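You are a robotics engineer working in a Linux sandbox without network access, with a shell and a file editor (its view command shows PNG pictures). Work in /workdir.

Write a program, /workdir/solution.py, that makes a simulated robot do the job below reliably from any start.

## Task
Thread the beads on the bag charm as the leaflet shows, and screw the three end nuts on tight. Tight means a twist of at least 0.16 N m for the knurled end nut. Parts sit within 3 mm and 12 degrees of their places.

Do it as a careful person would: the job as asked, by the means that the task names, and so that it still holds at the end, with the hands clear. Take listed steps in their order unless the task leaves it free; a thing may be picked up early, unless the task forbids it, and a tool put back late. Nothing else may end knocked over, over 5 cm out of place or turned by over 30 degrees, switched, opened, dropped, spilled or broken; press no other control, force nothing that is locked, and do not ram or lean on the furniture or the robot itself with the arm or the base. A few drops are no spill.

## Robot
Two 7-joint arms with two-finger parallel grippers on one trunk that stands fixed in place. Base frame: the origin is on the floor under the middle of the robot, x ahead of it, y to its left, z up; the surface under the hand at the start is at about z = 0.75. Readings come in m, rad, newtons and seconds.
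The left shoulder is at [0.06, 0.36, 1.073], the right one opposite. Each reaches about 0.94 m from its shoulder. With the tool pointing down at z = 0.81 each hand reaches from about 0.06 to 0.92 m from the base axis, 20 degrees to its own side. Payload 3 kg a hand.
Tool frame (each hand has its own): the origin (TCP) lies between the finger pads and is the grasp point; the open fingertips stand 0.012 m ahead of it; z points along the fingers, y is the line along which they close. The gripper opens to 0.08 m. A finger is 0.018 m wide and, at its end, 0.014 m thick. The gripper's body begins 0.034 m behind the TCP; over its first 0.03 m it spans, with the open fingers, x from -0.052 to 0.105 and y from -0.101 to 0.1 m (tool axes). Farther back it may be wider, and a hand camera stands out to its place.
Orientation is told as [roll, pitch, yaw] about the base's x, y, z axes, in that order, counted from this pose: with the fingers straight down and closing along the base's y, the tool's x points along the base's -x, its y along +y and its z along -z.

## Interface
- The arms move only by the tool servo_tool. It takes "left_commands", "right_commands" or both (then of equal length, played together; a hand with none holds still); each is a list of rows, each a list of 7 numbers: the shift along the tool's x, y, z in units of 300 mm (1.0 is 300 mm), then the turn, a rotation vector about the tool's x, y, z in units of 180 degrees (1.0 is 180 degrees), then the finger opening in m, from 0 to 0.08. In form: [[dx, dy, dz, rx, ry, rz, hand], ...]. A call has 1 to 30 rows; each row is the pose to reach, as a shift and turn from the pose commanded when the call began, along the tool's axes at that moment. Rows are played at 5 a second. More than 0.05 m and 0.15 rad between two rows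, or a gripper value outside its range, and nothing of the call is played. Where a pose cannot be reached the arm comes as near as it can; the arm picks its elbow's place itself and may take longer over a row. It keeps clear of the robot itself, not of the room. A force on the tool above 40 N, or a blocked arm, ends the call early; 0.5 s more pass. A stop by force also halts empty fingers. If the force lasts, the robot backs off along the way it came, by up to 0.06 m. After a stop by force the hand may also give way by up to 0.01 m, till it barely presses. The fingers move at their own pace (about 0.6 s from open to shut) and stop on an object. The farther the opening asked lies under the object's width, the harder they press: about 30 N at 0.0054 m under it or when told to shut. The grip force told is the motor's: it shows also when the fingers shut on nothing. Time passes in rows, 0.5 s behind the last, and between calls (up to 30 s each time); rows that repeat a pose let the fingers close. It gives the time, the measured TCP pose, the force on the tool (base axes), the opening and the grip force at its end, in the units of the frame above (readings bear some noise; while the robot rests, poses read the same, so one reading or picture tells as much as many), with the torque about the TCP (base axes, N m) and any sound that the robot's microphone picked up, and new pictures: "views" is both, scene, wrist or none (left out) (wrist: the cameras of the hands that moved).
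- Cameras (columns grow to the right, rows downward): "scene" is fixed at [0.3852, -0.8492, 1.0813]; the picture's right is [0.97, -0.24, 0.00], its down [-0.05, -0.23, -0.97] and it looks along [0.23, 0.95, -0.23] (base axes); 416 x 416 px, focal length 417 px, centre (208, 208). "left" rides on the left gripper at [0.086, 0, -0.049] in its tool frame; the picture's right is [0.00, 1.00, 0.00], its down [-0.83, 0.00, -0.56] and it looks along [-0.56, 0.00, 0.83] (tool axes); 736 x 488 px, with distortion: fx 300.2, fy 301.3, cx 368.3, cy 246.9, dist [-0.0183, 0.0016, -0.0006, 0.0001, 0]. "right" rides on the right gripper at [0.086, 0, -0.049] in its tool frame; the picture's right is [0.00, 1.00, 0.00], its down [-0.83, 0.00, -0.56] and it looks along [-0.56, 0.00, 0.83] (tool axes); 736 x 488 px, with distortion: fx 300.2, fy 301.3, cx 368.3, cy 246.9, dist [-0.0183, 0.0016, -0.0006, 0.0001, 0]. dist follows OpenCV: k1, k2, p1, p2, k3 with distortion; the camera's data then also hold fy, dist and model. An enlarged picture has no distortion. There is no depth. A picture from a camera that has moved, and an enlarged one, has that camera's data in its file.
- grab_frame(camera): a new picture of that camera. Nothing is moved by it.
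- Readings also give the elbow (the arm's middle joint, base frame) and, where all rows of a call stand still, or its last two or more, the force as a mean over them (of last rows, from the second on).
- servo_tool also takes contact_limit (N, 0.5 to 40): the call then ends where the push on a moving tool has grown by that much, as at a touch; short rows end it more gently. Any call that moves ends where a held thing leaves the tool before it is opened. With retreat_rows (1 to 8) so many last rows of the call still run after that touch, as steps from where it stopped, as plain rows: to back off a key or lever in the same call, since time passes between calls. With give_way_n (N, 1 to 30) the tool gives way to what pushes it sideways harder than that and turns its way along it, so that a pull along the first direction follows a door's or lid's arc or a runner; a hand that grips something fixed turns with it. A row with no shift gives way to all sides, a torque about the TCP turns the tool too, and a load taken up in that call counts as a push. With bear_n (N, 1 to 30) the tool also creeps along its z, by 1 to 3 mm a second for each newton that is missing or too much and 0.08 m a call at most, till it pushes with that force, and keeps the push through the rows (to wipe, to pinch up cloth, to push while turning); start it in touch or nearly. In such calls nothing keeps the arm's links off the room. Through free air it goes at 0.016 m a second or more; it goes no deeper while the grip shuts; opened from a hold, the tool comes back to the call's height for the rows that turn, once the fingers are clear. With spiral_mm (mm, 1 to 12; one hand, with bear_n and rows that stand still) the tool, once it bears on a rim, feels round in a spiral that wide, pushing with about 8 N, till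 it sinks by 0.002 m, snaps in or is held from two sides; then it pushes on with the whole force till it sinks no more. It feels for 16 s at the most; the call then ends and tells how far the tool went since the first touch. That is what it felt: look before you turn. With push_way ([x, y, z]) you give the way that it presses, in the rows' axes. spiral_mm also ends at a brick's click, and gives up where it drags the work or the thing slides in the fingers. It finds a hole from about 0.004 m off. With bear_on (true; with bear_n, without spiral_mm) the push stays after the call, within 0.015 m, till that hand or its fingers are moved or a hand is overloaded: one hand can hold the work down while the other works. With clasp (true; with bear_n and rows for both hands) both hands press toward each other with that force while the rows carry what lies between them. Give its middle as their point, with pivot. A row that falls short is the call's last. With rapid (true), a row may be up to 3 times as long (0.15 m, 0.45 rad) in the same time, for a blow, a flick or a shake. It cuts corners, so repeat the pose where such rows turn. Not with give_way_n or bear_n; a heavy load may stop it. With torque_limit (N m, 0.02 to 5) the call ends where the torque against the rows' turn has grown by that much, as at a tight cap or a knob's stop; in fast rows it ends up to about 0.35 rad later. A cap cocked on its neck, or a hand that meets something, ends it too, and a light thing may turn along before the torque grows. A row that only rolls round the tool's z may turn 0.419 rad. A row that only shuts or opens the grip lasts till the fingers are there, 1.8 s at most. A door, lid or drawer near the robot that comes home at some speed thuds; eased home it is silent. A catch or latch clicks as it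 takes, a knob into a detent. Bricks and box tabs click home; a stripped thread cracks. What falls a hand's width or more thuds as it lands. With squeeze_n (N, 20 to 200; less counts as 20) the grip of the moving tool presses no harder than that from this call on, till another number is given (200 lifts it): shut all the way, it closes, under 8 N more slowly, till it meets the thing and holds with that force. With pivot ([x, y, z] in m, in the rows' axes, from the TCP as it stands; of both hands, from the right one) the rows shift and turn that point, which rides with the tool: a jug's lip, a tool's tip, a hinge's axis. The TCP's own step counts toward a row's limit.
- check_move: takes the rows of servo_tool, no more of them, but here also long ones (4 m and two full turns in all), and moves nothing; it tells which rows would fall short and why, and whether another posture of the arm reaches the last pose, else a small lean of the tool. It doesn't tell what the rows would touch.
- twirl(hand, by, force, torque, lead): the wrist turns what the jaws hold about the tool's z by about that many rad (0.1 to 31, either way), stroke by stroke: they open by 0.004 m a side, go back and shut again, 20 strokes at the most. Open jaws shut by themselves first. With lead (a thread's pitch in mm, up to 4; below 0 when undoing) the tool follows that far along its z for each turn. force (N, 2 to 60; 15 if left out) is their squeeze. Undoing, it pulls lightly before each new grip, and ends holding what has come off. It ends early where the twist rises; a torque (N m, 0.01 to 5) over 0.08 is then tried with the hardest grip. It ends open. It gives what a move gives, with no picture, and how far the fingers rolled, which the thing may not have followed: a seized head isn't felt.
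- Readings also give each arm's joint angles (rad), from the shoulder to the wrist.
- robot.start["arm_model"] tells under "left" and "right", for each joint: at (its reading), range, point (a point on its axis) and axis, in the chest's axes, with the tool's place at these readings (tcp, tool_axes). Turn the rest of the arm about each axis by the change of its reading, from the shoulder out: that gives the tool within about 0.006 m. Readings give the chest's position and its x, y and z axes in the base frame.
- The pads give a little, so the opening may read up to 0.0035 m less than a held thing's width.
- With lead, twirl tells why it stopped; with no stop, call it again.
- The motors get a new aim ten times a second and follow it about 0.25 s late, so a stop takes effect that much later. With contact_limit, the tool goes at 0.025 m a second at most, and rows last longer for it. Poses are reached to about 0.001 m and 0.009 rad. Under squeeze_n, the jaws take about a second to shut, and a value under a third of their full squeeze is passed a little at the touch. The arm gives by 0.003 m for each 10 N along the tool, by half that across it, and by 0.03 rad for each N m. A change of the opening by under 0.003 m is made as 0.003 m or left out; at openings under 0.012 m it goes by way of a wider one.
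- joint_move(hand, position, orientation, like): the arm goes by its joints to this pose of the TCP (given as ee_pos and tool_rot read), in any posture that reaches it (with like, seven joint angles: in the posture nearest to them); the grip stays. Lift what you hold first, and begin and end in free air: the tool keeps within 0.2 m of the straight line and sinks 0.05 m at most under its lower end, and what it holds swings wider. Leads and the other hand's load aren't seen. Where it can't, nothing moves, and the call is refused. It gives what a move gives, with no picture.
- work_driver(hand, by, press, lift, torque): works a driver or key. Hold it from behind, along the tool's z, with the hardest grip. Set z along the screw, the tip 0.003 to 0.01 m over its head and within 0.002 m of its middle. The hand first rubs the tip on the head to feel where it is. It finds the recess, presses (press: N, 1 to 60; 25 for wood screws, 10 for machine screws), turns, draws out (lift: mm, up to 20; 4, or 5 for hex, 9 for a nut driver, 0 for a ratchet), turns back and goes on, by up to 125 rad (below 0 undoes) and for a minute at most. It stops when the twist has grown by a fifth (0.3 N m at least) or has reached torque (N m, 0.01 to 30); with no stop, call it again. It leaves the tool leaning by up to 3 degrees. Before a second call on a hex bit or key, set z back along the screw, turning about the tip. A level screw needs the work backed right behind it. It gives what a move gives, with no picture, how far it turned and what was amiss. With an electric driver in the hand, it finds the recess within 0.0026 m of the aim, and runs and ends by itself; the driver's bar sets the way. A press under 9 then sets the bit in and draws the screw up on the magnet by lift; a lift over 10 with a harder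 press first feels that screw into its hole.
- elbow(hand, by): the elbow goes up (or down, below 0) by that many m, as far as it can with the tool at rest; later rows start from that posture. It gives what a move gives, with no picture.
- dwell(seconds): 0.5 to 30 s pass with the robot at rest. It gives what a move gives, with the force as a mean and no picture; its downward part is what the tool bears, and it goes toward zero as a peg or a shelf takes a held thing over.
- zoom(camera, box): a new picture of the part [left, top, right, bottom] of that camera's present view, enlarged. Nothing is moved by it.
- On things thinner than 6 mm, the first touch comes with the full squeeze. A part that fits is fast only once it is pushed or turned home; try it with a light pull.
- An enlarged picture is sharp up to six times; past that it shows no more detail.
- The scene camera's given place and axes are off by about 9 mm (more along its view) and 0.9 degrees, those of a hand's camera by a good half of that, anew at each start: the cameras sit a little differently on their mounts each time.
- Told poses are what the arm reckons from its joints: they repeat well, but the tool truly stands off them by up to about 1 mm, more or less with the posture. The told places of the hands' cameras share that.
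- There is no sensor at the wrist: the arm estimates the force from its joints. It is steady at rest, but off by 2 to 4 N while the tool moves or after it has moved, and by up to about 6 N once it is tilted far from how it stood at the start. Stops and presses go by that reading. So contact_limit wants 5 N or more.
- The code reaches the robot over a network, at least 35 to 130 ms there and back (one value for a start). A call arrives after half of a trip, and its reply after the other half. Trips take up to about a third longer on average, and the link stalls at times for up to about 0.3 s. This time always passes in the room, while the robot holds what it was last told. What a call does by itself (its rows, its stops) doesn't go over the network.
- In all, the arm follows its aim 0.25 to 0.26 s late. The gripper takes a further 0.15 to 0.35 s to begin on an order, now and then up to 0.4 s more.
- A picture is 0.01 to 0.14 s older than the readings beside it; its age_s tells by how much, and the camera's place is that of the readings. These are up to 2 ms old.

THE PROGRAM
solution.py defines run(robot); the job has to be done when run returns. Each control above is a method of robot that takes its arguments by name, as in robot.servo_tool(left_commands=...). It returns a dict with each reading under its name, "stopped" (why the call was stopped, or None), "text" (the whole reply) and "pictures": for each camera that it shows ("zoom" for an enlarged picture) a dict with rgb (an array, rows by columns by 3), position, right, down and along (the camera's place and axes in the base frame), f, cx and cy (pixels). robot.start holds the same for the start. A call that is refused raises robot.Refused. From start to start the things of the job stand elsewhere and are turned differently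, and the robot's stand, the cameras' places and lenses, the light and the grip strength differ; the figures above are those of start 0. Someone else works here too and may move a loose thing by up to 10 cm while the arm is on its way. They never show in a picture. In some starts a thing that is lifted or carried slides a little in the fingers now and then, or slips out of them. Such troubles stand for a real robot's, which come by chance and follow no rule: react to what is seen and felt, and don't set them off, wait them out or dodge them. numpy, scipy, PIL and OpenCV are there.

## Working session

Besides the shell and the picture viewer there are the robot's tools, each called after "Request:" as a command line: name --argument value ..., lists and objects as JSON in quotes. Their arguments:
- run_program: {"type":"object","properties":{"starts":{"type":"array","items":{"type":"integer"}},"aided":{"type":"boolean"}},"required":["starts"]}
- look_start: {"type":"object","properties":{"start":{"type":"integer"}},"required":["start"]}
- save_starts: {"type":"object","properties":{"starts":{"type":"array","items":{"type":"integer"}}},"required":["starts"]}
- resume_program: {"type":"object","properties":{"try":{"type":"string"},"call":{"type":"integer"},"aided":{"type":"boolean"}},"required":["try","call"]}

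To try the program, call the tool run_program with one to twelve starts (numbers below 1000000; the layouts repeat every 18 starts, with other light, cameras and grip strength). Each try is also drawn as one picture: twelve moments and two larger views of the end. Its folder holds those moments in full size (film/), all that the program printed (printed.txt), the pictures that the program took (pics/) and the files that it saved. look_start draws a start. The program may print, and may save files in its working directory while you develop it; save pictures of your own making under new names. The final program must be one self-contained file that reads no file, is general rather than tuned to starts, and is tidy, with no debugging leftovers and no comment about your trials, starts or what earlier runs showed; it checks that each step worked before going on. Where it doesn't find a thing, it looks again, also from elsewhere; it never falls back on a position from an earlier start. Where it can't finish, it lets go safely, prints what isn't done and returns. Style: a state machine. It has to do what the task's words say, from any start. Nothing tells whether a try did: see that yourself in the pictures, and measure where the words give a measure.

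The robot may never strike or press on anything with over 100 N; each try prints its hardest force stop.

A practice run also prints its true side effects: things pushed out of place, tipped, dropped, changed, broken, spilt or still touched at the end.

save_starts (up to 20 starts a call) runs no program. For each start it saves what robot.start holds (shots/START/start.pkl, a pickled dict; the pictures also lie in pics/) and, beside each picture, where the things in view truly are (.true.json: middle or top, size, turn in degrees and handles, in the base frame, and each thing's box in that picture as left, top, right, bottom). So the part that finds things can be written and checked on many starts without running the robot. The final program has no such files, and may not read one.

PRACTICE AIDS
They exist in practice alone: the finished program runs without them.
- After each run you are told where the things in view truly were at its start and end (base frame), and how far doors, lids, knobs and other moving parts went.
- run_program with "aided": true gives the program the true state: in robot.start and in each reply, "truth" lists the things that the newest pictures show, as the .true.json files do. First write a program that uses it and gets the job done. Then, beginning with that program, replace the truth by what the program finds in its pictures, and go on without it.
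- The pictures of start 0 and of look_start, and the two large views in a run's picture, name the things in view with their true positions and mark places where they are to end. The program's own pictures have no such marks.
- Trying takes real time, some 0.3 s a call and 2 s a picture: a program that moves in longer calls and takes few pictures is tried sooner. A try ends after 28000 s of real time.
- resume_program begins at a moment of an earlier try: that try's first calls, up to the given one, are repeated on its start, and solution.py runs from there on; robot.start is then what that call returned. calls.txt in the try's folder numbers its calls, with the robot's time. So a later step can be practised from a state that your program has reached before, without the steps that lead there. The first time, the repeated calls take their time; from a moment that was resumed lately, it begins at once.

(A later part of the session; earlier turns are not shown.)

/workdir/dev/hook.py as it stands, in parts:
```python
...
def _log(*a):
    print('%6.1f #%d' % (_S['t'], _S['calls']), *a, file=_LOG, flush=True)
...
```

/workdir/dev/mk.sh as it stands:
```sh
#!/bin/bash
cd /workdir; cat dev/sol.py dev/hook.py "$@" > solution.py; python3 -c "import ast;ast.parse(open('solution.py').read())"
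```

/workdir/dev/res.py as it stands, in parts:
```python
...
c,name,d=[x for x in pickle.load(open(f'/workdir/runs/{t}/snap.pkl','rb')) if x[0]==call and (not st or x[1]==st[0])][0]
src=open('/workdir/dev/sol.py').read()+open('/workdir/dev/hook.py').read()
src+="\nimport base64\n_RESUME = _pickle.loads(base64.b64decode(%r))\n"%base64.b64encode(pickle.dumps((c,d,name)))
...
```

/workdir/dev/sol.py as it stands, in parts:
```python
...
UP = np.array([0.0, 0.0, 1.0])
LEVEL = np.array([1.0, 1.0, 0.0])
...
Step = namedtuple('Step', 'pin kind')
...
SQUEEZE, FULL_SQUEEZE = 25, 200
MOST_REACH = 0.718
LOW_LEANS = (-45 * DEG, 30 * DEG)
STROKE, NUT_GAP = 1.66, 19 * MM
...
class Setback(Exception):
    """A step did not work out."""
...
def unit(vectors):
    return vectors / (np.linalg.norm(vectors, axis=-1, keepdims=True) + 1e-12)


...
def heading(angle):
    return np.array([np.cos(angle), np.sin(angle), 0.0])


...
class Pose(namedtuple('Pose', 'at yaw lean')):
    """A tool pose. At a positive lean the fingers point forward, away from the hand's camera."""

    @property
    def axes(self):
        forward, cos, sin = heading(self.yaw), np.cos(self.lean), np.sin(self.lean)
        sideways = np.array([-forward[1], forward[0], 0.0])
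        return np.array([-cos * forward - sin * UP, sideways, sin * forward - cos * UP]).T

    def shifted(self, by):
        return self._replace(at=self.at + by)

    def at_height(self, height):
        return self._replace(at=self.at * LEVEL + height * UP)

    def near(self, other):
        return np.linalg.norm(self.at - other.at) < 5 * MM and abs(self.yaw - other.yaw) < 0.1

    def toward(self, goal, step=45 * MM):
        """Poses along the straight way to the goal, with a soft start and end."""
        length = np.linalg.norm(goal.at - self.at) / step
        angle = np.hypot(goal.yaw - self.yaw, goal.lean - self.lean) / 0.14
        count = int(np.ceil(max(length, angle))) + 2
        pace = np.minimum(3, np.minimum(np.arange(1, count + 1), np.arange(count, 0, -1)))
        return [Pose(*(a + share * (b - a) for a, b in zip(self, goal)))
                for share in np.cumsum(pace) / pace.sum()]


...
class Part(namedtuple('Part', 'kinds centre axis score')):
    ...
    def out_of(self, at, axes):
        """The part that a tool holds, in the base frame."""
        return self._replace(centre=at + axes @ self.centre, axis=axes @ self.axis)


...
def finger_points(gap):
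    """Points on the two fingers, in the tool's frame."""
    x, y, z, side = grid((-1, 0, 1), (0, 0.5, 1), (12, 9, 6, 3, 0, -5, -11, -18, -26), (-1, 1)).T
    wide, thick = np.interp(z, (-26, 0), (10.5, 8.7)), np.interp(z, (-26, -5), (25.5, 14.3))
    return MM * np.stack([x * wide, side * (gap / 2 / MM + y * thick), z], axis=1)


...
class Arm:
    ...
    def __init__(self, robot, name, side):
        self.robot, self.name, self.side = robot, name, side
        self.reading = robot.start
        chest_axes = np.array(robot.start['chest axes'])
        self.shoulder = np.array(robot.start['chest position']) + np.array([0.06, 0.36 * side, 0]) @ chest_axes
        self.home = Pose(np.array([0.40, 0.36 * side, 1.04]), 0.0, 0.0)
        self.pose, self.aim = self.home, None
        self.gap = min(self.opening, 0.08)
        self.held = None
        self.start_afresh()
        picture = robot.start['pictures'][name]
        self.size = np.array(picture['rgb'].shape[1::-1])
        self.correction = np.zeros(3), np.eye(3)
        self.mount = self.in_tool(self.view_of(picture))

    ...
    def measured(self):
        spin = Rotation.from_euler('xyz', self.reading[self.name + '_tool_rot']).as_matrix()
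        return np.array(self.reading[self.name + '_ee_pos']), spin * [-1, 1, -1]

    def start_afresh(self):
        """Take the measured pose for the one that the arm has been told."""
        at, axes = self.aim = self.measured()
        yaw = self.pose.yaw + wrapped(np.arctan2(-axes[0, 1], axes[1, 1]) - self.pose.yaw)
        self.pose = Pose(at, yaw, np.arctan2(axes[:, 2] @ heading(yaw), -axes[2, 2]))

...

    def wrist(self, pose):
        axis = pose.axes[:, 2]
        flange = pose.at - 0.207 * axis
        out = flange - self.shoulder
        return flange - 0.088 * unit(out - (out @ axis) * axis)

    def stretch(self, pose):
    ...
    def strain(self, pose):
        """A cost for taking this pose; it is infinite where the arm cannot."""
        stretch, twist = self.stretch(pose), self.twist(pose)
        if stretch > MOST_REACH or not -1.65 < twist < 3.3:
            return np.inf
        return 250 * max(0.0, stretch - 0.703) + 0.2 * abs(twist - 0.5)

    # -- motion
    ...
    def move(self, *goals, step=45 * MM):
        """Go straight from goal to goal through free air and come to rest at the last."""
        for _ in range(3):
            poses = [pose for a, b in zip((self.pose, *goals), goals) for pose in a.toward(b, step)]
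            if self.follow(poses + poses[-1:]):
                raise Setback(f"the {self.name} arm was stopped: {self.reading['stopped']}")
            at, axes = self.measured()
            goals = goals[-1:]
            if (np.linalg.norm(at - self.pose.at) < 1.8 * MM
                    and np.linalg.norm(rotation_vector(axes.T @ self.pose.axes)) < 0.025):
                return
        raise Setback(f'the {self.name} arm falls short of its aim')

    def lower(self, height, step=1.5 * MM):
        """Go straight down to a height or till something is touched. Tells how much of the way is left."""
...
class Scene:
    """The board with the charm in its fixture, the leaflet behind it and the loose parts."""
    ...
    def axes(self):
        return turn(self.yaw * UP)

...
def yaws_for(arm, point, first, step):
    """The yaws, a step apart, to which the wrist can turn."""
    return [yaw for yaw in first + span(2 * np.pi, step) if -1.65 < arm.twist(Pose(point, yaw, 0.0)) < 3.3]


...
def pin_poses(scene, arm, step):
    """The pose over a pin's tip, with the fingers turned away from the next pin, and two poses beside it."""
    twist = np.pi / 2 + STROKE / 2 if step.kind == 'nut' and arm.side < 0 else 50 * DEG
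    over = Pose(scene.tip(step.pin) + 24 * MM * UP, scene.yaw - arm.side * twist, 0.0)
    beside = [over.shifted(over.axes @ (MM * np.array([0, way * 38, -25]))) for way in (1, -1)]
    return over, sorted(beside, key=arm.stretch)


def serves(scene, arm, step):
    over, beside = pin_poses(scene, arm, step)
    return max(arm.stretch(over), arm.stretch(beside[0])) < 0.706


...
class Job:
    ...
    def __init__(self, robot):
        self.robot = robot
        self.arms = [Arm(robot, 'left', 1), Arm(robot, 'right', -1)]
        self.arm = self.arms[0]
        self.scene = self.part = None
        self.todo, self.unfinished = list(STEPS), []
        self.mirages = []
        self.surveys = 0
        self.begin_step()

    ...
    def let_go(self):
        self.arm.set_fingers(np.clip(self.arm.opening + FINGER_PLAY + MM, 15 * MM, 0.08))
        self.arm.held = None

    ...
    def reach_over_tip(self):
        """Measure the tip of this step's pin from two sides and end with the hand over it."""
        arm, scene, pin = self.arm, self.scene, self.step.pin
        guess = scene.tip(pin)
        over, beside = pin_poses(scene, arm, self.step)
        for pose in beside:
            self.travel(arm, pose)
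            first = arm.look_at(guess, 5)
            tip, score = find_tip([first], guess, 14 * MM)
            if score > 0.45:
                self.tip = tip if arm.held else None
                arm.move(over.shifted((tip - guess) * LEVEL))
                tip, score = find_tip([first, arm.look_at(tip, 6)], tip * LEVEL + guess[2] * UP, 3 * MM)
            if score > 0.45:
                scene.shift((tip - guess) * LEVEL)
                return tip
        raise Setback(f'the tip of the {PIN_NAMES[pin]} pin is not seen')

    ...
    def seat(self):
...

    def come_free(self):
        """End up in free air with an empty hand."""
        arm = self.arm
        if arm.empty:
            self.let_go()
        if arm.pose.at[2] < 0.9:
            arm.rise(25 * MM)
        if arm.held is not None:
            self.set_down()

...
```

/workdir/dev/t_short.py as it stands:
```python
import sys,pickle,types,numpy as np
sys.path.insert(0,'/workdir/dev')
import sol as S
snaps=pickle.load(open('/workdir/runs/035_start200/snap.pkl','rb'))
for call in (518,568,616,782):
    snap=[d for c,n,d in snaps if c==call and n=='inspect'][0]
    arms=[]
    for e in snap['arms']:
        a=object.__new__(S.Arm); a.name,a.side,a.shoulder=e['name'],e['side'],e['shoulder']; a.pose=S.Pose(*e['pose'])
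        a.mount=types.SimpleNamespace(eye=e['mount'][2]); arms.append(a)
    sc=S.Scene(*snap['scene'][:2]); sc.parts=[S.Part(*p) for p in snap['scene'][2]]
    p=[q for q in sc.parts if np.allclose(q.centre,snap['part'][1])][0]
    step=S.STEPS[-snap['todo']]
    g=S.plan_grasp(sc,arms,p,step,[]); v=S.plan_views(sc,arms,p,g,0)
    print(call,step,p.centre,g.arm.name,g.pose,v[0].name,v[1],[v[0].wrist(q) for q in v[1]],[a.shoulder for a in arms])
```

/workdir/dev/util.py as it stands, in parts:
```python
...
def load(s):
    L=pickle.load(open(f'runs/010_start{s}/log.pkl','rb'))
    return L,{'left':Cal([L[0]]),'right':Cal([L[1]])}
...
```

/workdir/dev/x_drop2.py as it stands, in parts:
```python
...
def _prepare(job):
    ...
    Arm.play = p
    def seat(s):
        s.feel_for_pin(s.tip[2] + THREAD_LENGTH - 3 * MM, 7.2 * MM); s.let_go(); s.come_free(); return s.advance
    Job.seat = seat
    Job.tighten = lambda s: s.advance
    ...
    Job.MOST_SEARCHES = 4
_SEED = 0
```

```bash
cd /workdir; cp dev/sol.py dev/sol_035.py; python3 - <<'EOF'
p='/workdir/dev/sol.py'; s=open(p).read()
def rep(a,b):
    global s
    assert s.count(a)==1,(s.count(a),a)
    s=s.replace(a,b)
rep("""MOST_REACH = 0.718
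""","""MOST_REACH, TWISTS = 0.718, (-1.65, 3.3)
PARKING, PARKING_ROOM = np.array([0.40, 0.36, 1.04]), 0.245
""")
rep("""    def near(self, other):
        return np.linalg.norm(self.at - other.at) < 5 * MM and abs(self.yaw - other.yaw) < 0.1
""","""    def near(self, other, distance=5 * MM, angle=0.1):
        return np.linalg.norm(self.at - other.at) < distance and abs(self.yaw - other.yaw) < angle
""")
rep("""        self.home = Pose(np.array([0.40, 0.36 * side, 1.04]), 0.0, 0.0)
        self.pose, self.aim = self.home, None
""","""        self.home = Pose(PARKING * [1, side, 1], 0.0, 0.0)
        self.pose, self.aim = self.home, None
        self.unreached = []
""")
rep("""    def wrist(self, pose):
        axis = pose.axes[:, 2]
        flange = pose.at - 0.207 * axis
        out = flange - self.shoulder
        return flange - 0.088 * unit(out - (out @ axis) * axis)
""","""    def wrist(self, pose):
        axis, out = pose.axes[:, 2], pose.flange - self.shoulder
        return pose.flange - 0.088 * unit(out - (out @ axis) * axis)
""")
rep("""    def shifted(self, by):
""","""    @property
    def flange(self):
        return self.at - 0.207 * (np.sin(self.lean) * heading(self.yaw) - np.cos(self.lean) * UP)

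    def shifted(self, by):
""")
rep('''        """A cost for taking this pose; it is infinite where the arm cannot."""
        stretch, twist = self.stretch(pose), self.twist(pose)
        if stretch > MOST_REACH or not -1.65 < twist < 3.3:
            return np.inf
        return 250 * max(0.0, stretch - 0.703) + 0.2 * abs(twist - 0.5)
''','''        """A cost for taking this pose; it is infinite where the arm cannot, or would meet the parked one."""
        stretch, twist = self.stretch(pose), self.twist(pose)
        room = np.linalg.norm((pose.flange - PARKING * [1, -self.side, 1]) * LEVEL)
        if stretch > MOST_REACH or not TWISTS[0] < twist < TWISTS[1] or room < PARKING_ROOM:
            return np.inf
        return (250 * max(0.0, stretch - 0.703) + 0.2 * abs(twist - 0.5) + 10 * max(0.0, twist - 2.7)
                + 20 * sum(pose.near(other, 0.06, 0.5) for other in self.unreached))
''')
rep("""                return
        raise Setback(f'the {self.name} arm falls short of its aim')
""","""                return
        self.unreached.append(self.pose)
        self.start_afresh()
        raise Setback(f'the {self.name} arm falls short of its aim')
""")
rep("""if -1.65 < arm.twist(Pose(point, yaw, 0.0)) < 3.3]""","""if TWISTS[0] < arm.twist(Pose(point, yaw, 0.0)) < TWISTS[1]]""")
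rep('''    """The pose over a pin's tip, with the fingers turned away from the next pin, and two poses beside it."""
''','''    """The pose over a pin's tip, with the fingers turned away from the next pin, and poses to see the tip from."""
''')
rep("""    beside = [over.shifted(over.axes @ (MM * np.array([0, way * 38, -25]))) for way in (1, -1)]
    return over, sorted(beside, key=arm.stretch)
""","""    before = over.shifted(scene.axes @ (MM * np.array([-68, 0, 20])))
    beside = [over.shifted(over.axes @ (MM * np.array([0, way * 38, -25]))) for way in (1, -1)]
    return over, [before] + sorted(beside, key=arm.stretch)
""")
rep("""    over, beside = pin_poses(scene, arm, step)
    return max(arm.stretch(over), arm.stretch(beside[0])) < 0.706
""","""    over, lookouts = pin_poses(scene, arm, step)
    return arm.stretch(over) < 0.706 and arm.strain(lookouts[0]) < np.inf
""")
rep("""        over, beside = pin_poses(scene, arm, self.step)
        for pose in beside:
""","""        over, lookouts = pin_poses(scene, arm, self.step)
        for pose in lookouts:
""")
rep("""        arm = self.arm
        if arm.empty:
            self.let_go()
        if arm.pose.at[2] < 0.9:
""","""        arm = self.arm
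        if arm.empty or self.on_pin():
            self.let_go()
        if arm.pose.at[2] < 0.9:
""")
rep('''    def come_free(self):
''','''    def on_pin(self):
        """Whether the held part is down on the tip. A nut lifted from there would take the charm along."""
        centre = self.arm.held.out_of(*self.arm.measured()).centre
        return self.tip is not None and np.linalg.norm(centre - self.tip) < 8 * MM

    def come_free(self):
''')
open(p,'w').write(s)
p='/workdir/dev/x_drop2.py'; s=open(p).read()
rep("""    def seat(s):
        s.feel""","""    def seat(s):
        _S['state'] = 'seat'; _log('SEAT')
        s.feel""")
open(p,'w').write(s)
EOF
for f in t_map t_short; do sed -i 's/a.mount=types/a.unreached=[]; a.mount=types/' dev/$f.py; done
python3 dev/t_short.py | cut -c1-250
cat > dev/t_occl.py <<'EOF'
import sys,pickle,types,numpy as np
sys.path.insert(0,'/workdir/dev')
import sol as S
MM=1e-3
snap=pickle.load(open('/workdir/runs/033_start113/snap.pkl','rb'))[12][2]
for e in snap['arms']:
    a=object.__new__(S.Arm); a.name,a.side,a.shoulder=e['name'],e['side'],e['shoulder']; a.unreached=[]; a.mount=types.SimpleNamespace(eye=e['mount'][2])
    for bx,by in ((0.64,0.15),(0.64,-0.05),(0.75,0.15),(0.75,-0.05)):
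        sc=S.Scene(np.array([bx,by,0]),snap['scene'][1])
        print(a.name,bx,by,[int(S.serves(sc,a,S.Step(p,k))) for k in ('gold','nut') for p in (-1,0,1)])
    for k in ('red','nut'):
        over,look=S.pin_poses(sc,a,S.Step(0,k))
        for q in look:
            tip=(sc.tip(0)-q.at)@q.axes; eye=np.array([86,0,-49])*MM
            f=S.finger_points(0.018)
            d=np.linalg.norm(np.cross(f-eye,S.unit(tip-eye)),axis=1)
            v=tip-eye; al=v@[-0.56,0,0.83]
            print('  ',k,np.round(tip*1e3),'ray to fingers %.1f'%(d.min()*1e3),'px',np.round([300*v[1]/al,300*(v@[-0.83,0,-0.56])/al]))
EOF
python3 dev/t_occl.py
```

```text
518 Step(pin=0, kind='white') [0.44100292 0.2046713  0.757     ] left Pose(at=array([0.44100292, 0.2046713 , 0.765     ]), yaw=np.float64(-0.7863475574354691), lean=np.float64(0.0)) left [Pose(at=array([0.44662755, 0.17072482, 0.825     ]), yaw=np.fl
568 Step(pin=0, kind='white') [0.43954007 0.20487666 0.757     ] left Pose(at=array([0.43954007, 0.20487666, 0.765     ]), yaw=np.float64(-0.7863475574354691), lean=np.float64(0.0)) left [Pose(at=array([0.4451647 , 0.17093017, 0.825     ]), yaw=np.fl
616 Step(pin=0, kind='white') [0.43953817 0.20287666 0.757     ] left Pose(at=array([0.43953817, 0.20287666, 0.765     ]), yaw=np.float64(-0.7863475574354691), lean=np.float64(0.0)) left [Pose(at=array([0.4451628 , 0.16893018, 0.825     ]), yaw=np.fl
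782 Step(pin=1, kind='nut') [0.44077881 0.19817368 0.757     ] left Pose(at=array([0.44077881, 0.19817368, 0.765     ]), yaw=np.float64(-0.7863475574354691), lean=np.float64(0.0)) left [Pose(at=array([0.44640344, 0.1642272 , 0.825     ]), yaw=np.floa
left 0.64 0.15 [1, 1, 1, 1, 1, 1]
left 0.64 -0.05 [1, 1, 1, 1, 1, 1]
left 0.75 0.15 [1, 1, 1, 1, 1, 1]
left 0.75 -0.05 [0, 0, 0, 0, 0, 0]
   red [-44.  52.  44.] ray to fingers 7.3 px [104. 111.]
   red [-0. 38. 49.] ray to fingers 18.5 px [88. 38.]
   red [  0. -38.  49.] ray to fingers 18.5 px [-88.  38.]
   nut [-44.  52.  44.] ray to fingers 7.3 px [104. 111.]
   nut [-0. 38. 49.] ray to fingers 18.5 px [88. 38.]
   nut [  0. -38.  49.] ray to fingers 18.5 px [-88.  38.]
right 0.64 0.15 [1, 1, 0, 1, 1, 0]
right 0.64 -0.05 [1, 1, 1, 1, 1, 1]
right 0.75 0.15 [0, 0, 0, 0, 0, 0]
right 0.75 -0.05 [1, 1, 1, 1, 1, 1]
   red [-44. -52.  44.] ray to fingers 7.3 px [-104.  111.]
   red [ -0. -38.  49.] ray to fingers 18.5 px [-88.  38.]
   red [ 0. 38. 49.] ray to fingers 18.5 px [88. 38.]
   nut [ 50. -46.  44.] ray to fingers 52.2 px [-142.  -69.]
   nut [  0. -38.  49.] ray to fingers 18.5 px [-88.  38.]
   nut [-0. 38. 49.] ray to fingers 18.5 px [88. 38.]
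```

```bash
cd /workdir; python3 - <<'EOF'
p='/workdir/dev/sol.py'; s=open(p).read()
def rep(a,b):
    global s
    assert s.count(a)==1,(s.count(a),a)
    s=s.replace(a,b)
rep("""    before = over.shifted(scene.axes @ (MM * np.array([-68, 0, 20])))
    beside = [over.shifted(over.axes @ (MM * np.array([0, way * 38, -25]))) for way in (1, -1)]
    return over, [before] + sorted(beside, key=arm.stretch)
""","""    aside = -np.sign(over.axes[:, 1] @ scene.axes[:, 0]) * over.axes[:, 1]
    return over, [over.shifted(MM * (out * aside + up * UP)) for out, up in ((68, 30), (38, 25), (-38, 25))]
""")
open(p,'w').write(s)
EOF
python3 dev/t_occl.py; dev/mk.sh dev/x_drop2.py; sed -i 's/^_SEED = 0/_SEED = 0/' solution.py
```

```text
left 0.64 0.15 [1, 1, 1, 1, 1, 1]
left 0.64 -0.05 [1, 1, 1, 1, 1, 1]
left 0.75 0.15 [1, 1, 1, 1, 1, 1]
left 0.75 -0.05 [0, 0, 0, 0, 0, 0]
   red [ 0. 68. 54.] ray to fingers 30.5 px [153.  31.]
   red [-0. 38. 49.] ray to fingers 18.5 px [88. 38.]
   red [  0. -38.  49.] ray to fingers 18.5 px [-88.  38.]
   nut [ 0. 68. 54.] ray to fingers 30.5 px [153.  31.]
   nut [-0. 38. 49.] ray to fingers 18.5 px [88. 38.]
   nut [  0. -38.  49.] ray to fingers 18.5 px [-88.  38.]
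right 0.64 0.15 [1, 1, 0, 1, 1, 0]
right 0.64 -0.05 [1, 1, 1, 1, 1, 1]
right 0.75 0.15 [0, 0, 0, 0, 0, 0]
right 0.75 -0.05 [1, 1, 1, 1, 1, 1]
   red [  0. -68.  54.] ray to fingers 30.5 px [-153.   31.]
   red [ -0. -38.  49.] ray to fingers 18.5 px [-88.  38.]
   red [ 0. 38. 49.] ray to fingers 18.5 px [88. 38.]
   nut [ -0. -68.  54.] ray to fingers 30.5 px [-153.   31.]
   nut [  0. -38.  49.] ray to fingers 18.5 px [-88.  38.]
   nut [-0. 38. 49.] ray to fingers 18.5 px [88. 38.]
```

Request:
run_program --starts '[206,207,208,209,210,211]' --aided true

```text
start 206: the program ran to its end; ended at 1150 s after 677 calls; force stops 0; side effects: none; picture: runs/037_start206/film.png
truly, at the start (base frame, m): barrel bead middle [0.802, 0.227, 0.767], turned -55.0 degrees; barrel bead middle [0.822, -0.083, 0.768], turned 104.0 degrees; barrel bead middle [0.663, 0.044, 0.769], turned -111.0 degrees; barrel bead middle [0.634, -0.242, 0.768], turned -121.0 degrees; barrel bead middle [0.785, 0.12, 0.767], turned 102.0 degrees; barrel bead middle [0.815, -0.196, 0.769], turned -127.0 degrees; barrel bead middle [0.624, 0.193, 0.769], turned -75.0 degrees; barrel bead middle [0.819, -0.253, 0.767], turned 17.0 degrees; barrel bead middle [0.698, 0.182, 0.768], turned -117.0 degrees; barrel bead middle [0.55, -0.152, 0.757], turned -51.0 degrees; knurled end nut middle [0.608, 0.116, 0.769], turned 121.0 degrees; knurled end nut middle [0.589, -0.04, 0.769], turned 143.0 degrees; knurled end nut middle [0.629, -0.191, 0.769], turned -157.0 degrees; pink t-shirt middle [0.675, -0.538, 0.776], its own corners (two of the hem, then the upper outer ends) [[0.62, -0.561, 0.756], [0.646, -0.514, 0.752], [0.684, -0.571, 0.751], [0.674, -0.392, 0.757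]], the middle of its top edge [0.715, -0.499, 0.752], 20% lying open; charm bar middle [0.71, 0.0, 0.817], turned -90.0 degrees; charm work board middle [0.7, 0.0, 0.779], turned -90.0 degrees
truly, at the end (base frame, m): barrel bead middle [0.69, 0.004, 0.77], turned -74.0 degrees; barrel bead middle [0.71, -0.001, 0.816], turned 160.0 degrees; barrel bead middle [0.71, -0.001, 0.829], turned -90.0 degrees; barrel bead middle [0.71, -0.036, 0.827], turned -65.0 degrees; barrel bead middle [0.711, 0.035, 0.815], turned 65.0 degrees; barrel bead middle [0.669, 0.033, 0.769], turned -155.0 degrees; barrel bead middle [0.709, 0.034, 0.84], turned -82.0 degrees; barrel bead middle [0.709, -0.035, 0.815], turned -93.0 degrees; barrel bead middle [0.709, 0.034, 0.827], turned -114.0 degrees; barrel bead middle [0.711, -0.035, 0.84], turned 5.0 degrees; knurled end nut middle [0.71, 0.0, 0.873], turned 25.0 degrees; knurled end nut middle [0.71, 0.035, 0.858], turned -140.0 degrees; knurled end nut middle [0.71, -0.035, 0.858], turned -64.0 degrees; pink t-shirt middle [0.675, -0.538, 0.776], its own corners (two of the hem, then the upper outer ends) [[0.62, -0.561, 0.756], [0.646, -0.514, 0.752], [0.684, -0.571, 0.751], [0.674, -0.392, 0.757]], the middle of its top edge [0.715, -0.499, 0.752], 20% lying open
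Setback: practice drop
Setback: the gold part is not on the right pin
Setback: practice drop
Setback: practice drop
No gold part that can be taken was found.
Setback: practice drop
Setback: practice drop
Setback: the red part is not on the middle pin
No red part that can be taken was found.
Setback: the fingers came down on something
Setback: practice drop
Setback: practice drop
All beads are threaded and the end nuts are tight.

start 207: the program ran to its end; ended at 1391 s after 798 calls; force stops 0; side effects: none; picture: runs/037_start207/film.png
truly, at the start (base frame, m): barrel bead middle [0.793, 0.246, 0.767], turned 6.0 degrees; barrel bead middle [0.871, -0.127, 0.768], turned 84.0 degrees; barrel bead middle [0.705, 0.377, 0.769], turned 114.0 degrees; barrel bead middle [0.734, -0.19, 0.756], turned 147.0 degrees; barrel bead middle [0.869, 0.316, 0.767], turned -23.0 degrees; barrel bead middle [0.87, -0.084, 0.769], turned -26.0 degrees; barrel bead middle [0.69, 0.325, 0.769], turned -173.0 degrees; barrel bead middle [0.711, -0.035, 0.767], turned 176.0 degrees; barrel bead middle [0.831, 0.308, 0.768], turned -131.0 degrees; barrel bead middle [0.599, -0.019, 0.758], turned 77.0 degrees; knurled end nut middle [0.658, 0.201, 0.769], turned -108.0 degrees; knurled end nut middle [0.68, 0.1, 0.769], turned -90.0 degrees; knurled end nut middle [0.675, 0.045, 0.769], turned -90.0 degrees; pink t-shirt middle [0.725, -0.438, 0.776], its own corners (two of the hem, then the upper outer ends) [[0.67, -0.461, 0.756], [0.696, -0.414, 0.752], [0.734, -0.471, 0.751], [0.724, -0.292, 0.757]], the middle of its top edge [0.765, -0.399, 0.752], 20% lying open; charm bar middle [0.76, 0.1, 0.817], turned -90.0 degrees
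truly, at the end (base frame, m): barrel bead middle [0.725, 0.117, 0.769], turned 5.0 degrees; barrel bead middle [0.761, 0.065, 0.827], turned -6.0 degrees; barrel bead middle [0.76, 0.136, 0.828], turned 66.0 degrees; barrel bead middle [0.723, 0.081, 0.77], turned 113.0 degrees; barrel bead middle [0.761, 0.136, 0.815], turned -51.0 degrees; barrel bead middle [0.76, 0.101, 0.829], turned -22.0 degrees; barrel bead middle [0.76, 0.065, 0.84], turned 113.0 degrees; barrel bead middle [0.76, 0.065, 0.815], turned 122.0 degrees; barrel bead middle [0.76, 0.101, 0.816], turned -135.0 degrees; barrel bead middle [0.76, 0.101, 0.844], turned -44.0 degrees; knurled end nut middle [0.71, 0.092, 0.769], turned -113.0 degrees; knurled end nut middle [0.76, 0.136, 0.858], turned -113.0 degrees; knurled end nut middle [0.76, 0.066, 0.858], turned -122.0 degrees; pink t-shirt middle [0.725, -0.438, 0.776], its own corners (two of the hem, then the upper outer ends) [[0.67, -0.461, 0.756], [0.696, -0.414, 0.752], [0.734, -0.471, 0.751], [0.724, -0.292, 0.757]], the middle of its top edge [0.765, -0.399, 0.752], 20% lying open
Setback: practice drop
Setback: practice drop
Setback: the gold part is not on the left pin
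Setback: practice drop
Setback: practice drop
Setback: practice drop
Setback: the teal part is not on the left pin
No teal part that can be taken was found.
No gold part that can be taken was found.
Setback: practice drop
Setback: practice drop
Setback: practice drop
No nut part that can be taken was found.
All beads are threaded and the end nuts are tight.

start 208: the program ran to its end; ended at 1276 s after 786 calls; force stops 0; side effects: none; picture: runs/037_start208/film.png
truly, at the start (base frame, m): barrel bead middle [0.744, 0.191, 0.767], turned -117.0 degrees; barrel bead middle [0.776, -0.126, 0.768], turned -103.0 degrees; barrel bead middle [0.826, 0.345, 0.769], turned -29.0 degrees; barrel bead middle [0.806, -0.167, 0.768], turned -86.0 degrees; barrel bead middle [0.895, 0.274, 0.755], turned 75.0 degrees; barrel bead middle [0.813, 0.019, 0.769], turned 84.0 degrees; barrel bead middle [0.78, 0.354, 0.769], turned 172.0 degrees; barrel bead middle [0.684, -0.213, 0.755], turned -155.0 degrees; barrel bead middle [0.876, 0.195, 0.768], turned 85.0 degrees; barrel bead middle [0.6, 0.018, 0.758], turned 90.0 degrees; knurled end nut middle [0.704, 0.158, 0.769], turned -176.0 degrees; knurled end nut middle [0.68, 0.1, 0.769], turned -90.0 degrees; knurled end nut middle [0.675, 0.045, 0.769], turned -90.0 degrees; charm bar middle [0.76, 0.1, 0.817], turned -90.0 degrees; charm work board middle [0.75, 0.1, 0.779], turned -90.0 degrees
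truly, at the end (base frame, m): barrel bead middle [0.759, 0.1, 0.827], turned 55.0 degrees; barrel bead middle [0.76, 0.065, 0.827], turned -79.0 degrees; barrel bead middle [0.76, 0.065, 0.84], turned -109.0 degrees; barrel bead middle [0.76, 0.135, 0.827], turned -65.0 degrees; barrel bead middle [0.76, 0.134, 0.815], turned 21.0 degrees; barrel bead middle [0.76, 0.1, 0.84], turned 173.0 degrees; barrel bead middle [0.759, 0.135, 0.84], turned 157.0 degrees; barrel bead middle [0.76, 0.066, 0.815], turned 177.0 degrees; barrel bead middle [0.759, 0.1, 0.816], turned 151.0 degrees; barrel bead middle [0.759, 0.1, 0.855], turned -46.0 degrees; knurled end nut middle [0.76, 0.135, 0.858], turned -72.0 degrees; knurled end nut middle [0.76, 0.065, 0.858], turned -118.0 degrees; knurled end nut middle [0.897, 0.058, 0.757], turned 55.0 degrees; pink t-shirt middle [0.725, -0.438, 0.776], its own corners (two of the hem, then the upper outer ends) [[0.67, -0.461, 0.756], [0.696, -0.414, 0.752], [0.734, -0.471, 0.751], [0.724, -0.292, 0.757]], the middle of its top edge [0.765, -0.399, 0.752], 20% lying open
Setback: practice drop
Setback: practice drop
Setback: practice drop
Setback: practice drop
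Setback: practice drop
Setback: the red part is not on the middle pin
Setback: practice drop
Setback: the nut part is not on the right pin
Setback: practice drop
No nut part that can be taken was found.
All beads are threaded and the end nuts are tight.

start 209: the program ran to its end; ended at 1065 s after 694 calls; force stops 0; side effects: none; picture: runs/037_start209/film.png
truly, at the start (base frame, m): barrel bead middle [0.738, 0.27, 0.767], turned -34.0 degrees; barrel bead middle [0.681, -0.03, 0.768], turned 140.0 degrees; barrel bead middle [0.573, 0.216, 0.769], turned -79.0 degrees; barrel bead middle [0.813, -0.174, 0.768], turned -128.0 degrees; barrel bead middle [0.719, 0.237, 0.767], turned -65.0 degrees; barrel bead middle [0.793, -0.005, 0.769], turned -5.0 degrees; barrel bead middle [0.79, 0.336, 0.769], turned 171.0 degrees; barrel bead middle [0.683, -0.138, 0.767], turned 15.0 degrees; barrel bead middle [0.781, 0.25, 0.768], turned -126.0 degrees; barrel bead middle [0.628, -0.086, 0.769], turned -57.0 degrees; knurled end nut middle [0.584, 0.266, 0.769], turned 156.0 degrees; knurled end nut middle [0.586, 0.112, 0.769], turned -33.0 degrees; knurled end nut middle [0.582, 0.034, 0.769], turned 167.0 degrees; charm bar middle [0.71, 0.1, 0.817], turned -90.0 degrees; charm work board middle [0.7, 0.1, 0.779], turned -90.0 degrees; pink t-shirt middle [0.675, -0.438, 0.776], its own corners (two of the hem, then the upper outer ends) [[0.62, -0.461, 0.756], [0.646, -0.414, 0.752], [0.684, -0.471, 0.751], [0.674, -0.292, 0.757]], the middle of its top edge [0.715, -0.399, 0.752], 20% lying open
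truly, at the end (base frame, m): barrel bead middle [0.71, 0.136, 0.815], turned -58.0 degrees; barrel bead middle [0.711, 0.101, 0.816], turned 121.0 degrees; barrel bead middle [0.71, 0.136, 0.84], turned -94.0 degrees; barrel bead middle [0.711, 0.065, 0.827], turned -114.0 degrees; barrel bead middle [0.711, 0.101, 0.827], turned 78.0 degrees; barrel bead middle [0.711, 0.1, 0.84], turned -25.0 degrees; barrel bead middle [0.71, 0.101, 0.855], turned 45.0 degrees; barrel bead middle [0.711, 0.065, 0.815], turned -24.0 degrees; barrel bead middle [0.711, 0.136, 0.827], turned -20.0 degrees; barrel bead middle [0.709, 0.065, 0.84], turned -80.0 degrees; knurled end nut middle [0.71, 0.136, 0.858], turned 152.0 degrees; knurled end nut middle [0.71, 0.101, 0.873], turned -28.0 degrees; knurled end nut middle [0.71, 0.066, 0.858], turned 177.0 degrees; pink t-shirt middle [0.675, -0.438, 0.776], its own corners (two of the hem, then the upper outer ends) [[0.62, -0.461, 0.756], [0.646, -0.414, 0.752], [0.684, -0.471, 0.751], [0.674, -0.292, 0.757]], the middle of its top edge [0.715, -0.399, 0.752], 20% lying open
Setback: practice drop
Setback: practice drop
Setback: the gold part is not on the left pin
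Setback: practice drop
Setback: the teal part is not on the middle pin
Setback: practice drop
Setback: the teal part is not on the left pin
Setback: practice drop
Setback: the gold part is not on the middle pin
Setback: practice drop
Setback: the white part is not on the left pin
Setback: practice drop
Setback: practice drop
Setback: practice drop
Setback: the nut part is not on the middle pin
All beads are threaded and the end nuts are tight.

start 210: the program ran to its end; ended at 744 s after 450 calls; force stops 0; side effects: none; picture: runs/037_start210/film.png
truly, at the start (base frame, m): barrel bead middle [0.686, 0.104, 0.767], turned -47.0 degrees; barrel bead middle [0.654, -0.205, 0.768], turned 28.0 degrees; barrel bead middle [0.541, 0.086, 0.769], turned -98.0 degrees; barrel bead middle [0.608, -0.221, 0.768], turned 18.0 degrees; barrel bead middle [0.676, 0.151, 0.767], turned 66.0 degrees; barrel bead middle [0.757, -0.134, 0.769], turned 151.0 degrees; barrel bead middle [0.739, 0.264, 0.769], turned -27.0 degrees; barrel bead middle [0.733, -0.246, 0.767], turned 88.0 degrees; barrel bead middle [0.773, 0.216, 0.768], turned -36.0 degrees; barrel bead middle [0.537, -0.062, 0.769], turned -93.0 degrees; knurled end nut middle [0.583, 0.047, 0.769], turned 77.0 degrees; knurled end nut middle [0.58, 0.0, 0.769], turned -90.0 degrees; knurled end nut middle [0.579, -0.083, 0.769], turned 26.0 degrees; pink t-shirt middle [0.625, -0.538, 0.776], its own corners (two of the hem, then the upper outer ends) [[0.57, -0.561, 0.756], [0.595, -0.514, 0.752], [0.634, -0.572, 0.751], [0.623, -0.392, 0.757]], the middle of its top edge [0.664, -0.5, 0.752], 20% lying open; charm bar middle [0.66, 0.0, 0.817], turned -90.0 degrees
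truly, at the end (base frame, m): barrel bead middle [0.66, 0.036, 0.815], turned -31.0 degrees; barrel bead middle [0.66, 0.001, 0.816], turned 36.0 degrees; barrel bead middle [0.66, 0.036, 0.84], turned -87.0 degrees; barrel bead middle [0.66, -0.035, 0.827], turned 53.0 degrees; barrel bead middle [0.659, 0.0, 0.827], turned 34.0 degrees; barrel bead middle [0.66, 0.0, 0.84], turned 149.0 degrees; barrel bead middle [0.66, 0.001, 0.855], turned -18.0 degrees; barrel bead middle [0.661, -0.035, 0.815], turned 81.0 degrees; barrel bead middle [0.66, 0.036, 0.827], turned -42.0 degrees; barrel bead middle [0.661, -0.035, 0.84], turned -59.0 degrees; knurled end nut middle [0.66, 0.035, 0.858], turned 71.0 degrees; knurled end nut middle [0.66, 0.0, 0.873], turned 162.0 degrees; knurled end nut middle [0.66, -0.035, 0.858], turned 104.0 degrees; pink t-shirt middle [0.625, -0.538, 0.776], its own corners (two of the hem, then the upper outer ends) [[0.57, -0.561, 0.756], [0.595, -0.514, 0.752], [0.634, -0.572, 0.751], [0.623, -0.392, 0.757]], the middle of its top edge [0.664, -0.5, 0.752], 20% lying open
Setback: practice drop
Setback: practice drop
Setback: practice drop
Setback: practice drop
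Setback: practice drop
Setback: practice drop
Setback: practice drop
All beads are threaded and the end nuts are tight.

start 211: the program ran to its end; ended at 930 s after 594 calls; force stops 0; side effects: none; picture: runs/037_start211/film.png
truly, at the start (base frame, m): barrel bead middle [0.715, 0.228, 0.767], turned 95.0 degrees; barrel bead middle [0.777, -0.097, 0.768], turned 163.0 degrees; barrel bead middle [0.535, 0.228, 0.769], turned -164.0 degrees; barrel bead middle [0.6, -0.181, 0.768], turned -3.0 degrees; barrel bead middle [0.662, 0.17, 0.767], turned 113.0 degrees; barrel bead middle [0.643, -0.074, 0.769], turned 162.0 degrees; barrel bead middle [0.718, 0.346, 0.758], turned -178.0 degrees; barrel bead middle [0.682, -0.19, 0.767], turned -149.0 degrees; barrel bead middle [0.665, 0.218, 0.768], turned 180.0 degrees; barrel bead middle [0.554, -0.062, 0.769], turned 140.0 degrees; knurled end nut middle [0.556, 0.194, 0.769], turned 150.0 degrees; knurled end nut middle [0.576, 0.082, 0.769], turned 141.0 degrees; knurled end nut middle [0.566, -0.121, 0.769], turned 105.0 degrees; charm bar middle [0.66, 0.05, 0.817], turned -90.0 degrees; charm work board middle [0.65, 0.05, 0.779], turned -90.0 degrees; pink t-shirt middle [0.625, -0.488, 0.776], its own corners (two of the hem, then the upper outer ends) [[0.57, -0.511, 0.756], [0.596, -0.464, 0.752], [0.634, -0.521, 0.751], [0.624, -0.342, 0.757]], the middle of its top edge [0.665, -0.45, 0.752], 20% lying open
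truly, at the end (base frame, m): barrel bead middle [0.661, 0.051, 0.827], turned 90.0 degrees; barrel bead middle [0.683, 0.027, 0.771], turned -174.0 degrees; barrel bead middle [0.66, 0.086, 0.828], turned -171.0 degrees; barrel bead middle [0.659, 0.016, 0.827], turned 0.0 degrees; barrel bead middle [0.66, 0.085, 0.815], turned 108.0 degrees; barrel bead middle [0.66, 0.051, 0.84], turned 152.0 degrees; barrel bead middle [0.659, 0.05, 0.855], turned -66.0 degrees; barrel bead middle [0.659, 0.016, 0.815], turned -169.0 degrees; barrel bead middle [0.66, 0.051, 0.816], turned -152.0 degrees; barrel bead middle [0.66, 0.016, 0.84], turned 95.0 degrees; knurled end nut middle [0.66, 0.086, 0.858], turned 151.0 degrees; knurled end nut middle [0.66, 0.016, 0.858], turned 137.0 degrees; knurled end nut middle [0.66, 0.051, 0.873], turned -37.0 degrees; pink t-shirt middle [0.625, -0.488, 0.776], its own corners (two of the hem, then the upper outer ends) [[0.57, -0.511, 0.756], [0.596, -0.464, 0.752], [0.634, -0.521, 0.751], [0.624, -0.342, 0.757]], the middle of its top edge [0.665, -0.45, 0.752], 20% lying open
Setback: practice drop
Setback: practice drop
Setback: practice drop
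No teal part that can be taken was found.
Setback: practice drop
Setback: practice drop
Setback: practice drop
Setback: the white part is not on the middle pin
Setback: practice drop
Setback: the nut part is not on the right pin
Setback: practice drop
All beads are threaded and the end nuts are tight.
```

```bash
cd /workdir; for s in 206 207 208 209 210 211; do echo == $s; grep -E "DROP|LOST" runs/037_start$s/log.txt | cut -c1-200; grep -c "no grasp" runs/037_start$s/log.txt; done
```

```text
== 206
  66.8 #46    DROP gold -1 at [10.1, -34.2, 878.0]
 290.2 #187    DROP teal -1 at [9.9, -35.4, 878.3]
 374.8 #241    DROP gold 0 at [-36.3, -30.1, 919.6]
 506.0 #317    LOST (0, 'gold') [('gold', [-14.0, 12.6, 770.0], 0), ('gold', [10.0, 35.6, 815.0], 0), ('gold', [10.0, -34.4, 815.0], 0)]
 538.0 #331    DROP white -1 at [-47.1, 0.9, 905.8]
 646.4 #400    DROP red 0 at [1.2, 6.9, 898.1]
 820.4 #493    LOST (0, 'red') [('red', [-30.7, 28.6, 773.0], 142)]
 985.3 #581    DROP nut 1 at [-35.7, -15.3, 907.6]
1093.6 #641    DROP nut 0 at [-53.7, -38.8, 894.4]
7
== 207
  72.7 #46    DROP gold -1 at [-42.8, -78.6, 907.4]
 143.6 #92    DROP gold 1 at [9.0, 35.1, 877.5]
 248.2 #162    DROP teal 0 at [9.3, 0.1, 892.8]
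 313.5 #196    DROP teal -1 at [-42.6, -78.9, 908.0]
 425.9 #262    DROP teal 1 at [8.7, 35.6, 877.8]
 586.4 #348    LOST (1, 'teal') [('teal', [8.8, -35.8, 827.0], 0), ('teal', [-28.1, -20.7, 770.0], 12), ('teal', [8.9, -0.8, 816.0], 0)]
 743.3 #431    LOST (0, 'gold') [('gold', [-26.1, 15.3, 769.0], 16), ('gold', [8.9, 33.2, 815.0], 0), ('gold', [9.8, -35.8, 815.0], 0)]
 775.1 #446    DROP white -1 at [-44.8, -35.6, 901.8]
 874.5 #506    DROP white 1 at [-44.0, 180.9, 875.5]
1138.7 #654    DROP nut 1 at [-41.4, -9.0, 907.7]
1379.7 #794    LOST (0, 'nut') [('nut', [-40.9, -10.0, 769.0], 0), ('nut', [9.2, 34.0, 858.0], 0), ('nut', [9.1, -36.0, 858.0], 0)]
13
== 208
  92.3 #59    DROP gold -1 at [-42.3, -78.7, 907.8]
 183.0 #119    DROP gold 1 at [-42.4, -9.1, 908.0]
 294.4 #193    DROP teal 0 at [-42.7, -43.9, 921.9]
 581.4 #361    DROP white -1 at [-43.4, -78.3, 908.8]
 704.9 #439    DROP red 0 at [10.3, 0.0, 893.1]
 905.1 #559    DROP nut -1 at [10.8, -35.5, 878.4]
 987.8 #615    DROP nut 1 at [-44.5, 34.3, 877.0]
1265.8 #783    LOST (0, 'nut') [('nut', [10.0, 37.0, 858.0], 0), ('nut', [10.0, -33.0, 858.0], 0), ('nut', [147.0, -40.1, 757.0], 0)]
2
== 209
  59.3 #43    DROP gold -1 at [-42.7, 8.5, 907.1]
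 144.2 #103    DROP gold 1 at [8.8, 36.0, 878.3]
 217.8 #159    DROP teal 0 at [10.6, 0.2, 892.8]
 357.4 #250    DROP teal 1 at [10.6, 34.7, 878.1]
 515.1 #352    DROP gold 0 at [10.1, 0.8, 892.6]
 678.8 #456    DROP white 1 at [10.7, 35.5, 878.1]
 863.4 #569    DROP white 0 at [9.7, 0.1, 892.6]
 892.4 #587    DROP nut -1 at [10.1, -34.4, 878.0]
 950.6 #623    DROP nut 0 at [10.3, 0.1, 892.9]
0
== 210
  93.5 #63    DROP gold 1 at [-42.5, -8.3, 908.2]
 189.4 #126    DROP teal -1 at [-41.7, 8.3, 908.0]
 300.9 #190    DROP teal 1 at [12.5, 39.4, 877.8]
 459.3 #283    DROP red 0 at [7.7, -4.5, 893.2]
 490.8 #300    DROP white 0 at [-43.3, -43.2, 923.3]
 582.5 #358    DROP nut -1 at [13.4, -34.0, 877.4]
 655.2 #398    DROP nut 0 at [-35.8, -50.1, 923.2]
0
== 211
  61.9 #45    DROP gold -1 at [11.9, -35.6, 878.0]
 117.9 #80    DROP teal 0 at [-41.8, -43.5, 923.7]
 264.7 #177    DROP teal 1 at [5.9, 13.9, 920.4]
 306.2 #222    LOST (1, 'teal') [('teal', [32.7, -23.7, 771.0], 0), ('teal', [9.6, -34.6, 827.0], 0), ('teal', [10.7, 0.4, 816.0], 0)]
 365.5 #255    DROP white -1 at [-42.4, 8.9, 908.1]
 458.6 #313    DROP white 1 at [9.8, 35.4, 878.1]
 587.1 #383    DROP white 0 at [0.4, -6.2, 898.3]
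 703.0 #456    DROP nut -1 at [1.1, -42.5, 882.8]
 848.9 #545    DROP nut 0 at [-41.6, -44.0, 922.6]
0
```

```bash
cd /workdir; grep -h "tip 2" runs/037*/log.txt | sed 's/.*TRUE err tool//' | tr -d '[],' | python3 -c "
import sys,numpy as np
a=np.array([l.split() for l in sys.stdin],float); print(len(a),a.mean(0),a.std(0),np.abs(a).max(0))"; grep -h "tip 2" runs/033*/log.txt runs/022*/log.txt | sed 's/.*TRUE err tool//' | grep -v tip | tr -d '[],' | python3 -c "
import sys,numpy as np
a=np.array([l.split() for l in sys.stdin],float); print(len(a),a.mean(0),a.std(0),np.abs(a).max(0))"; grep -H "tip 1" runs/037*/log.txt | cut -c1-160; grep -h "tip 2" runs/037*/log.txt | awk '{print $8}' | sort -n | head -5
```

```text
68 [ 0.30294118 -0.04411765  0.01029412] [1.23430983 0.94470387 0.58865243] [3.2 2.  1.1]
222 [0.35720721 0.11846847 0.37612613] [0.93158653 0.70338397 0.64968277] [3.2 2.  2. ]
0.77
0.78
0.78
0.78
0.79
```

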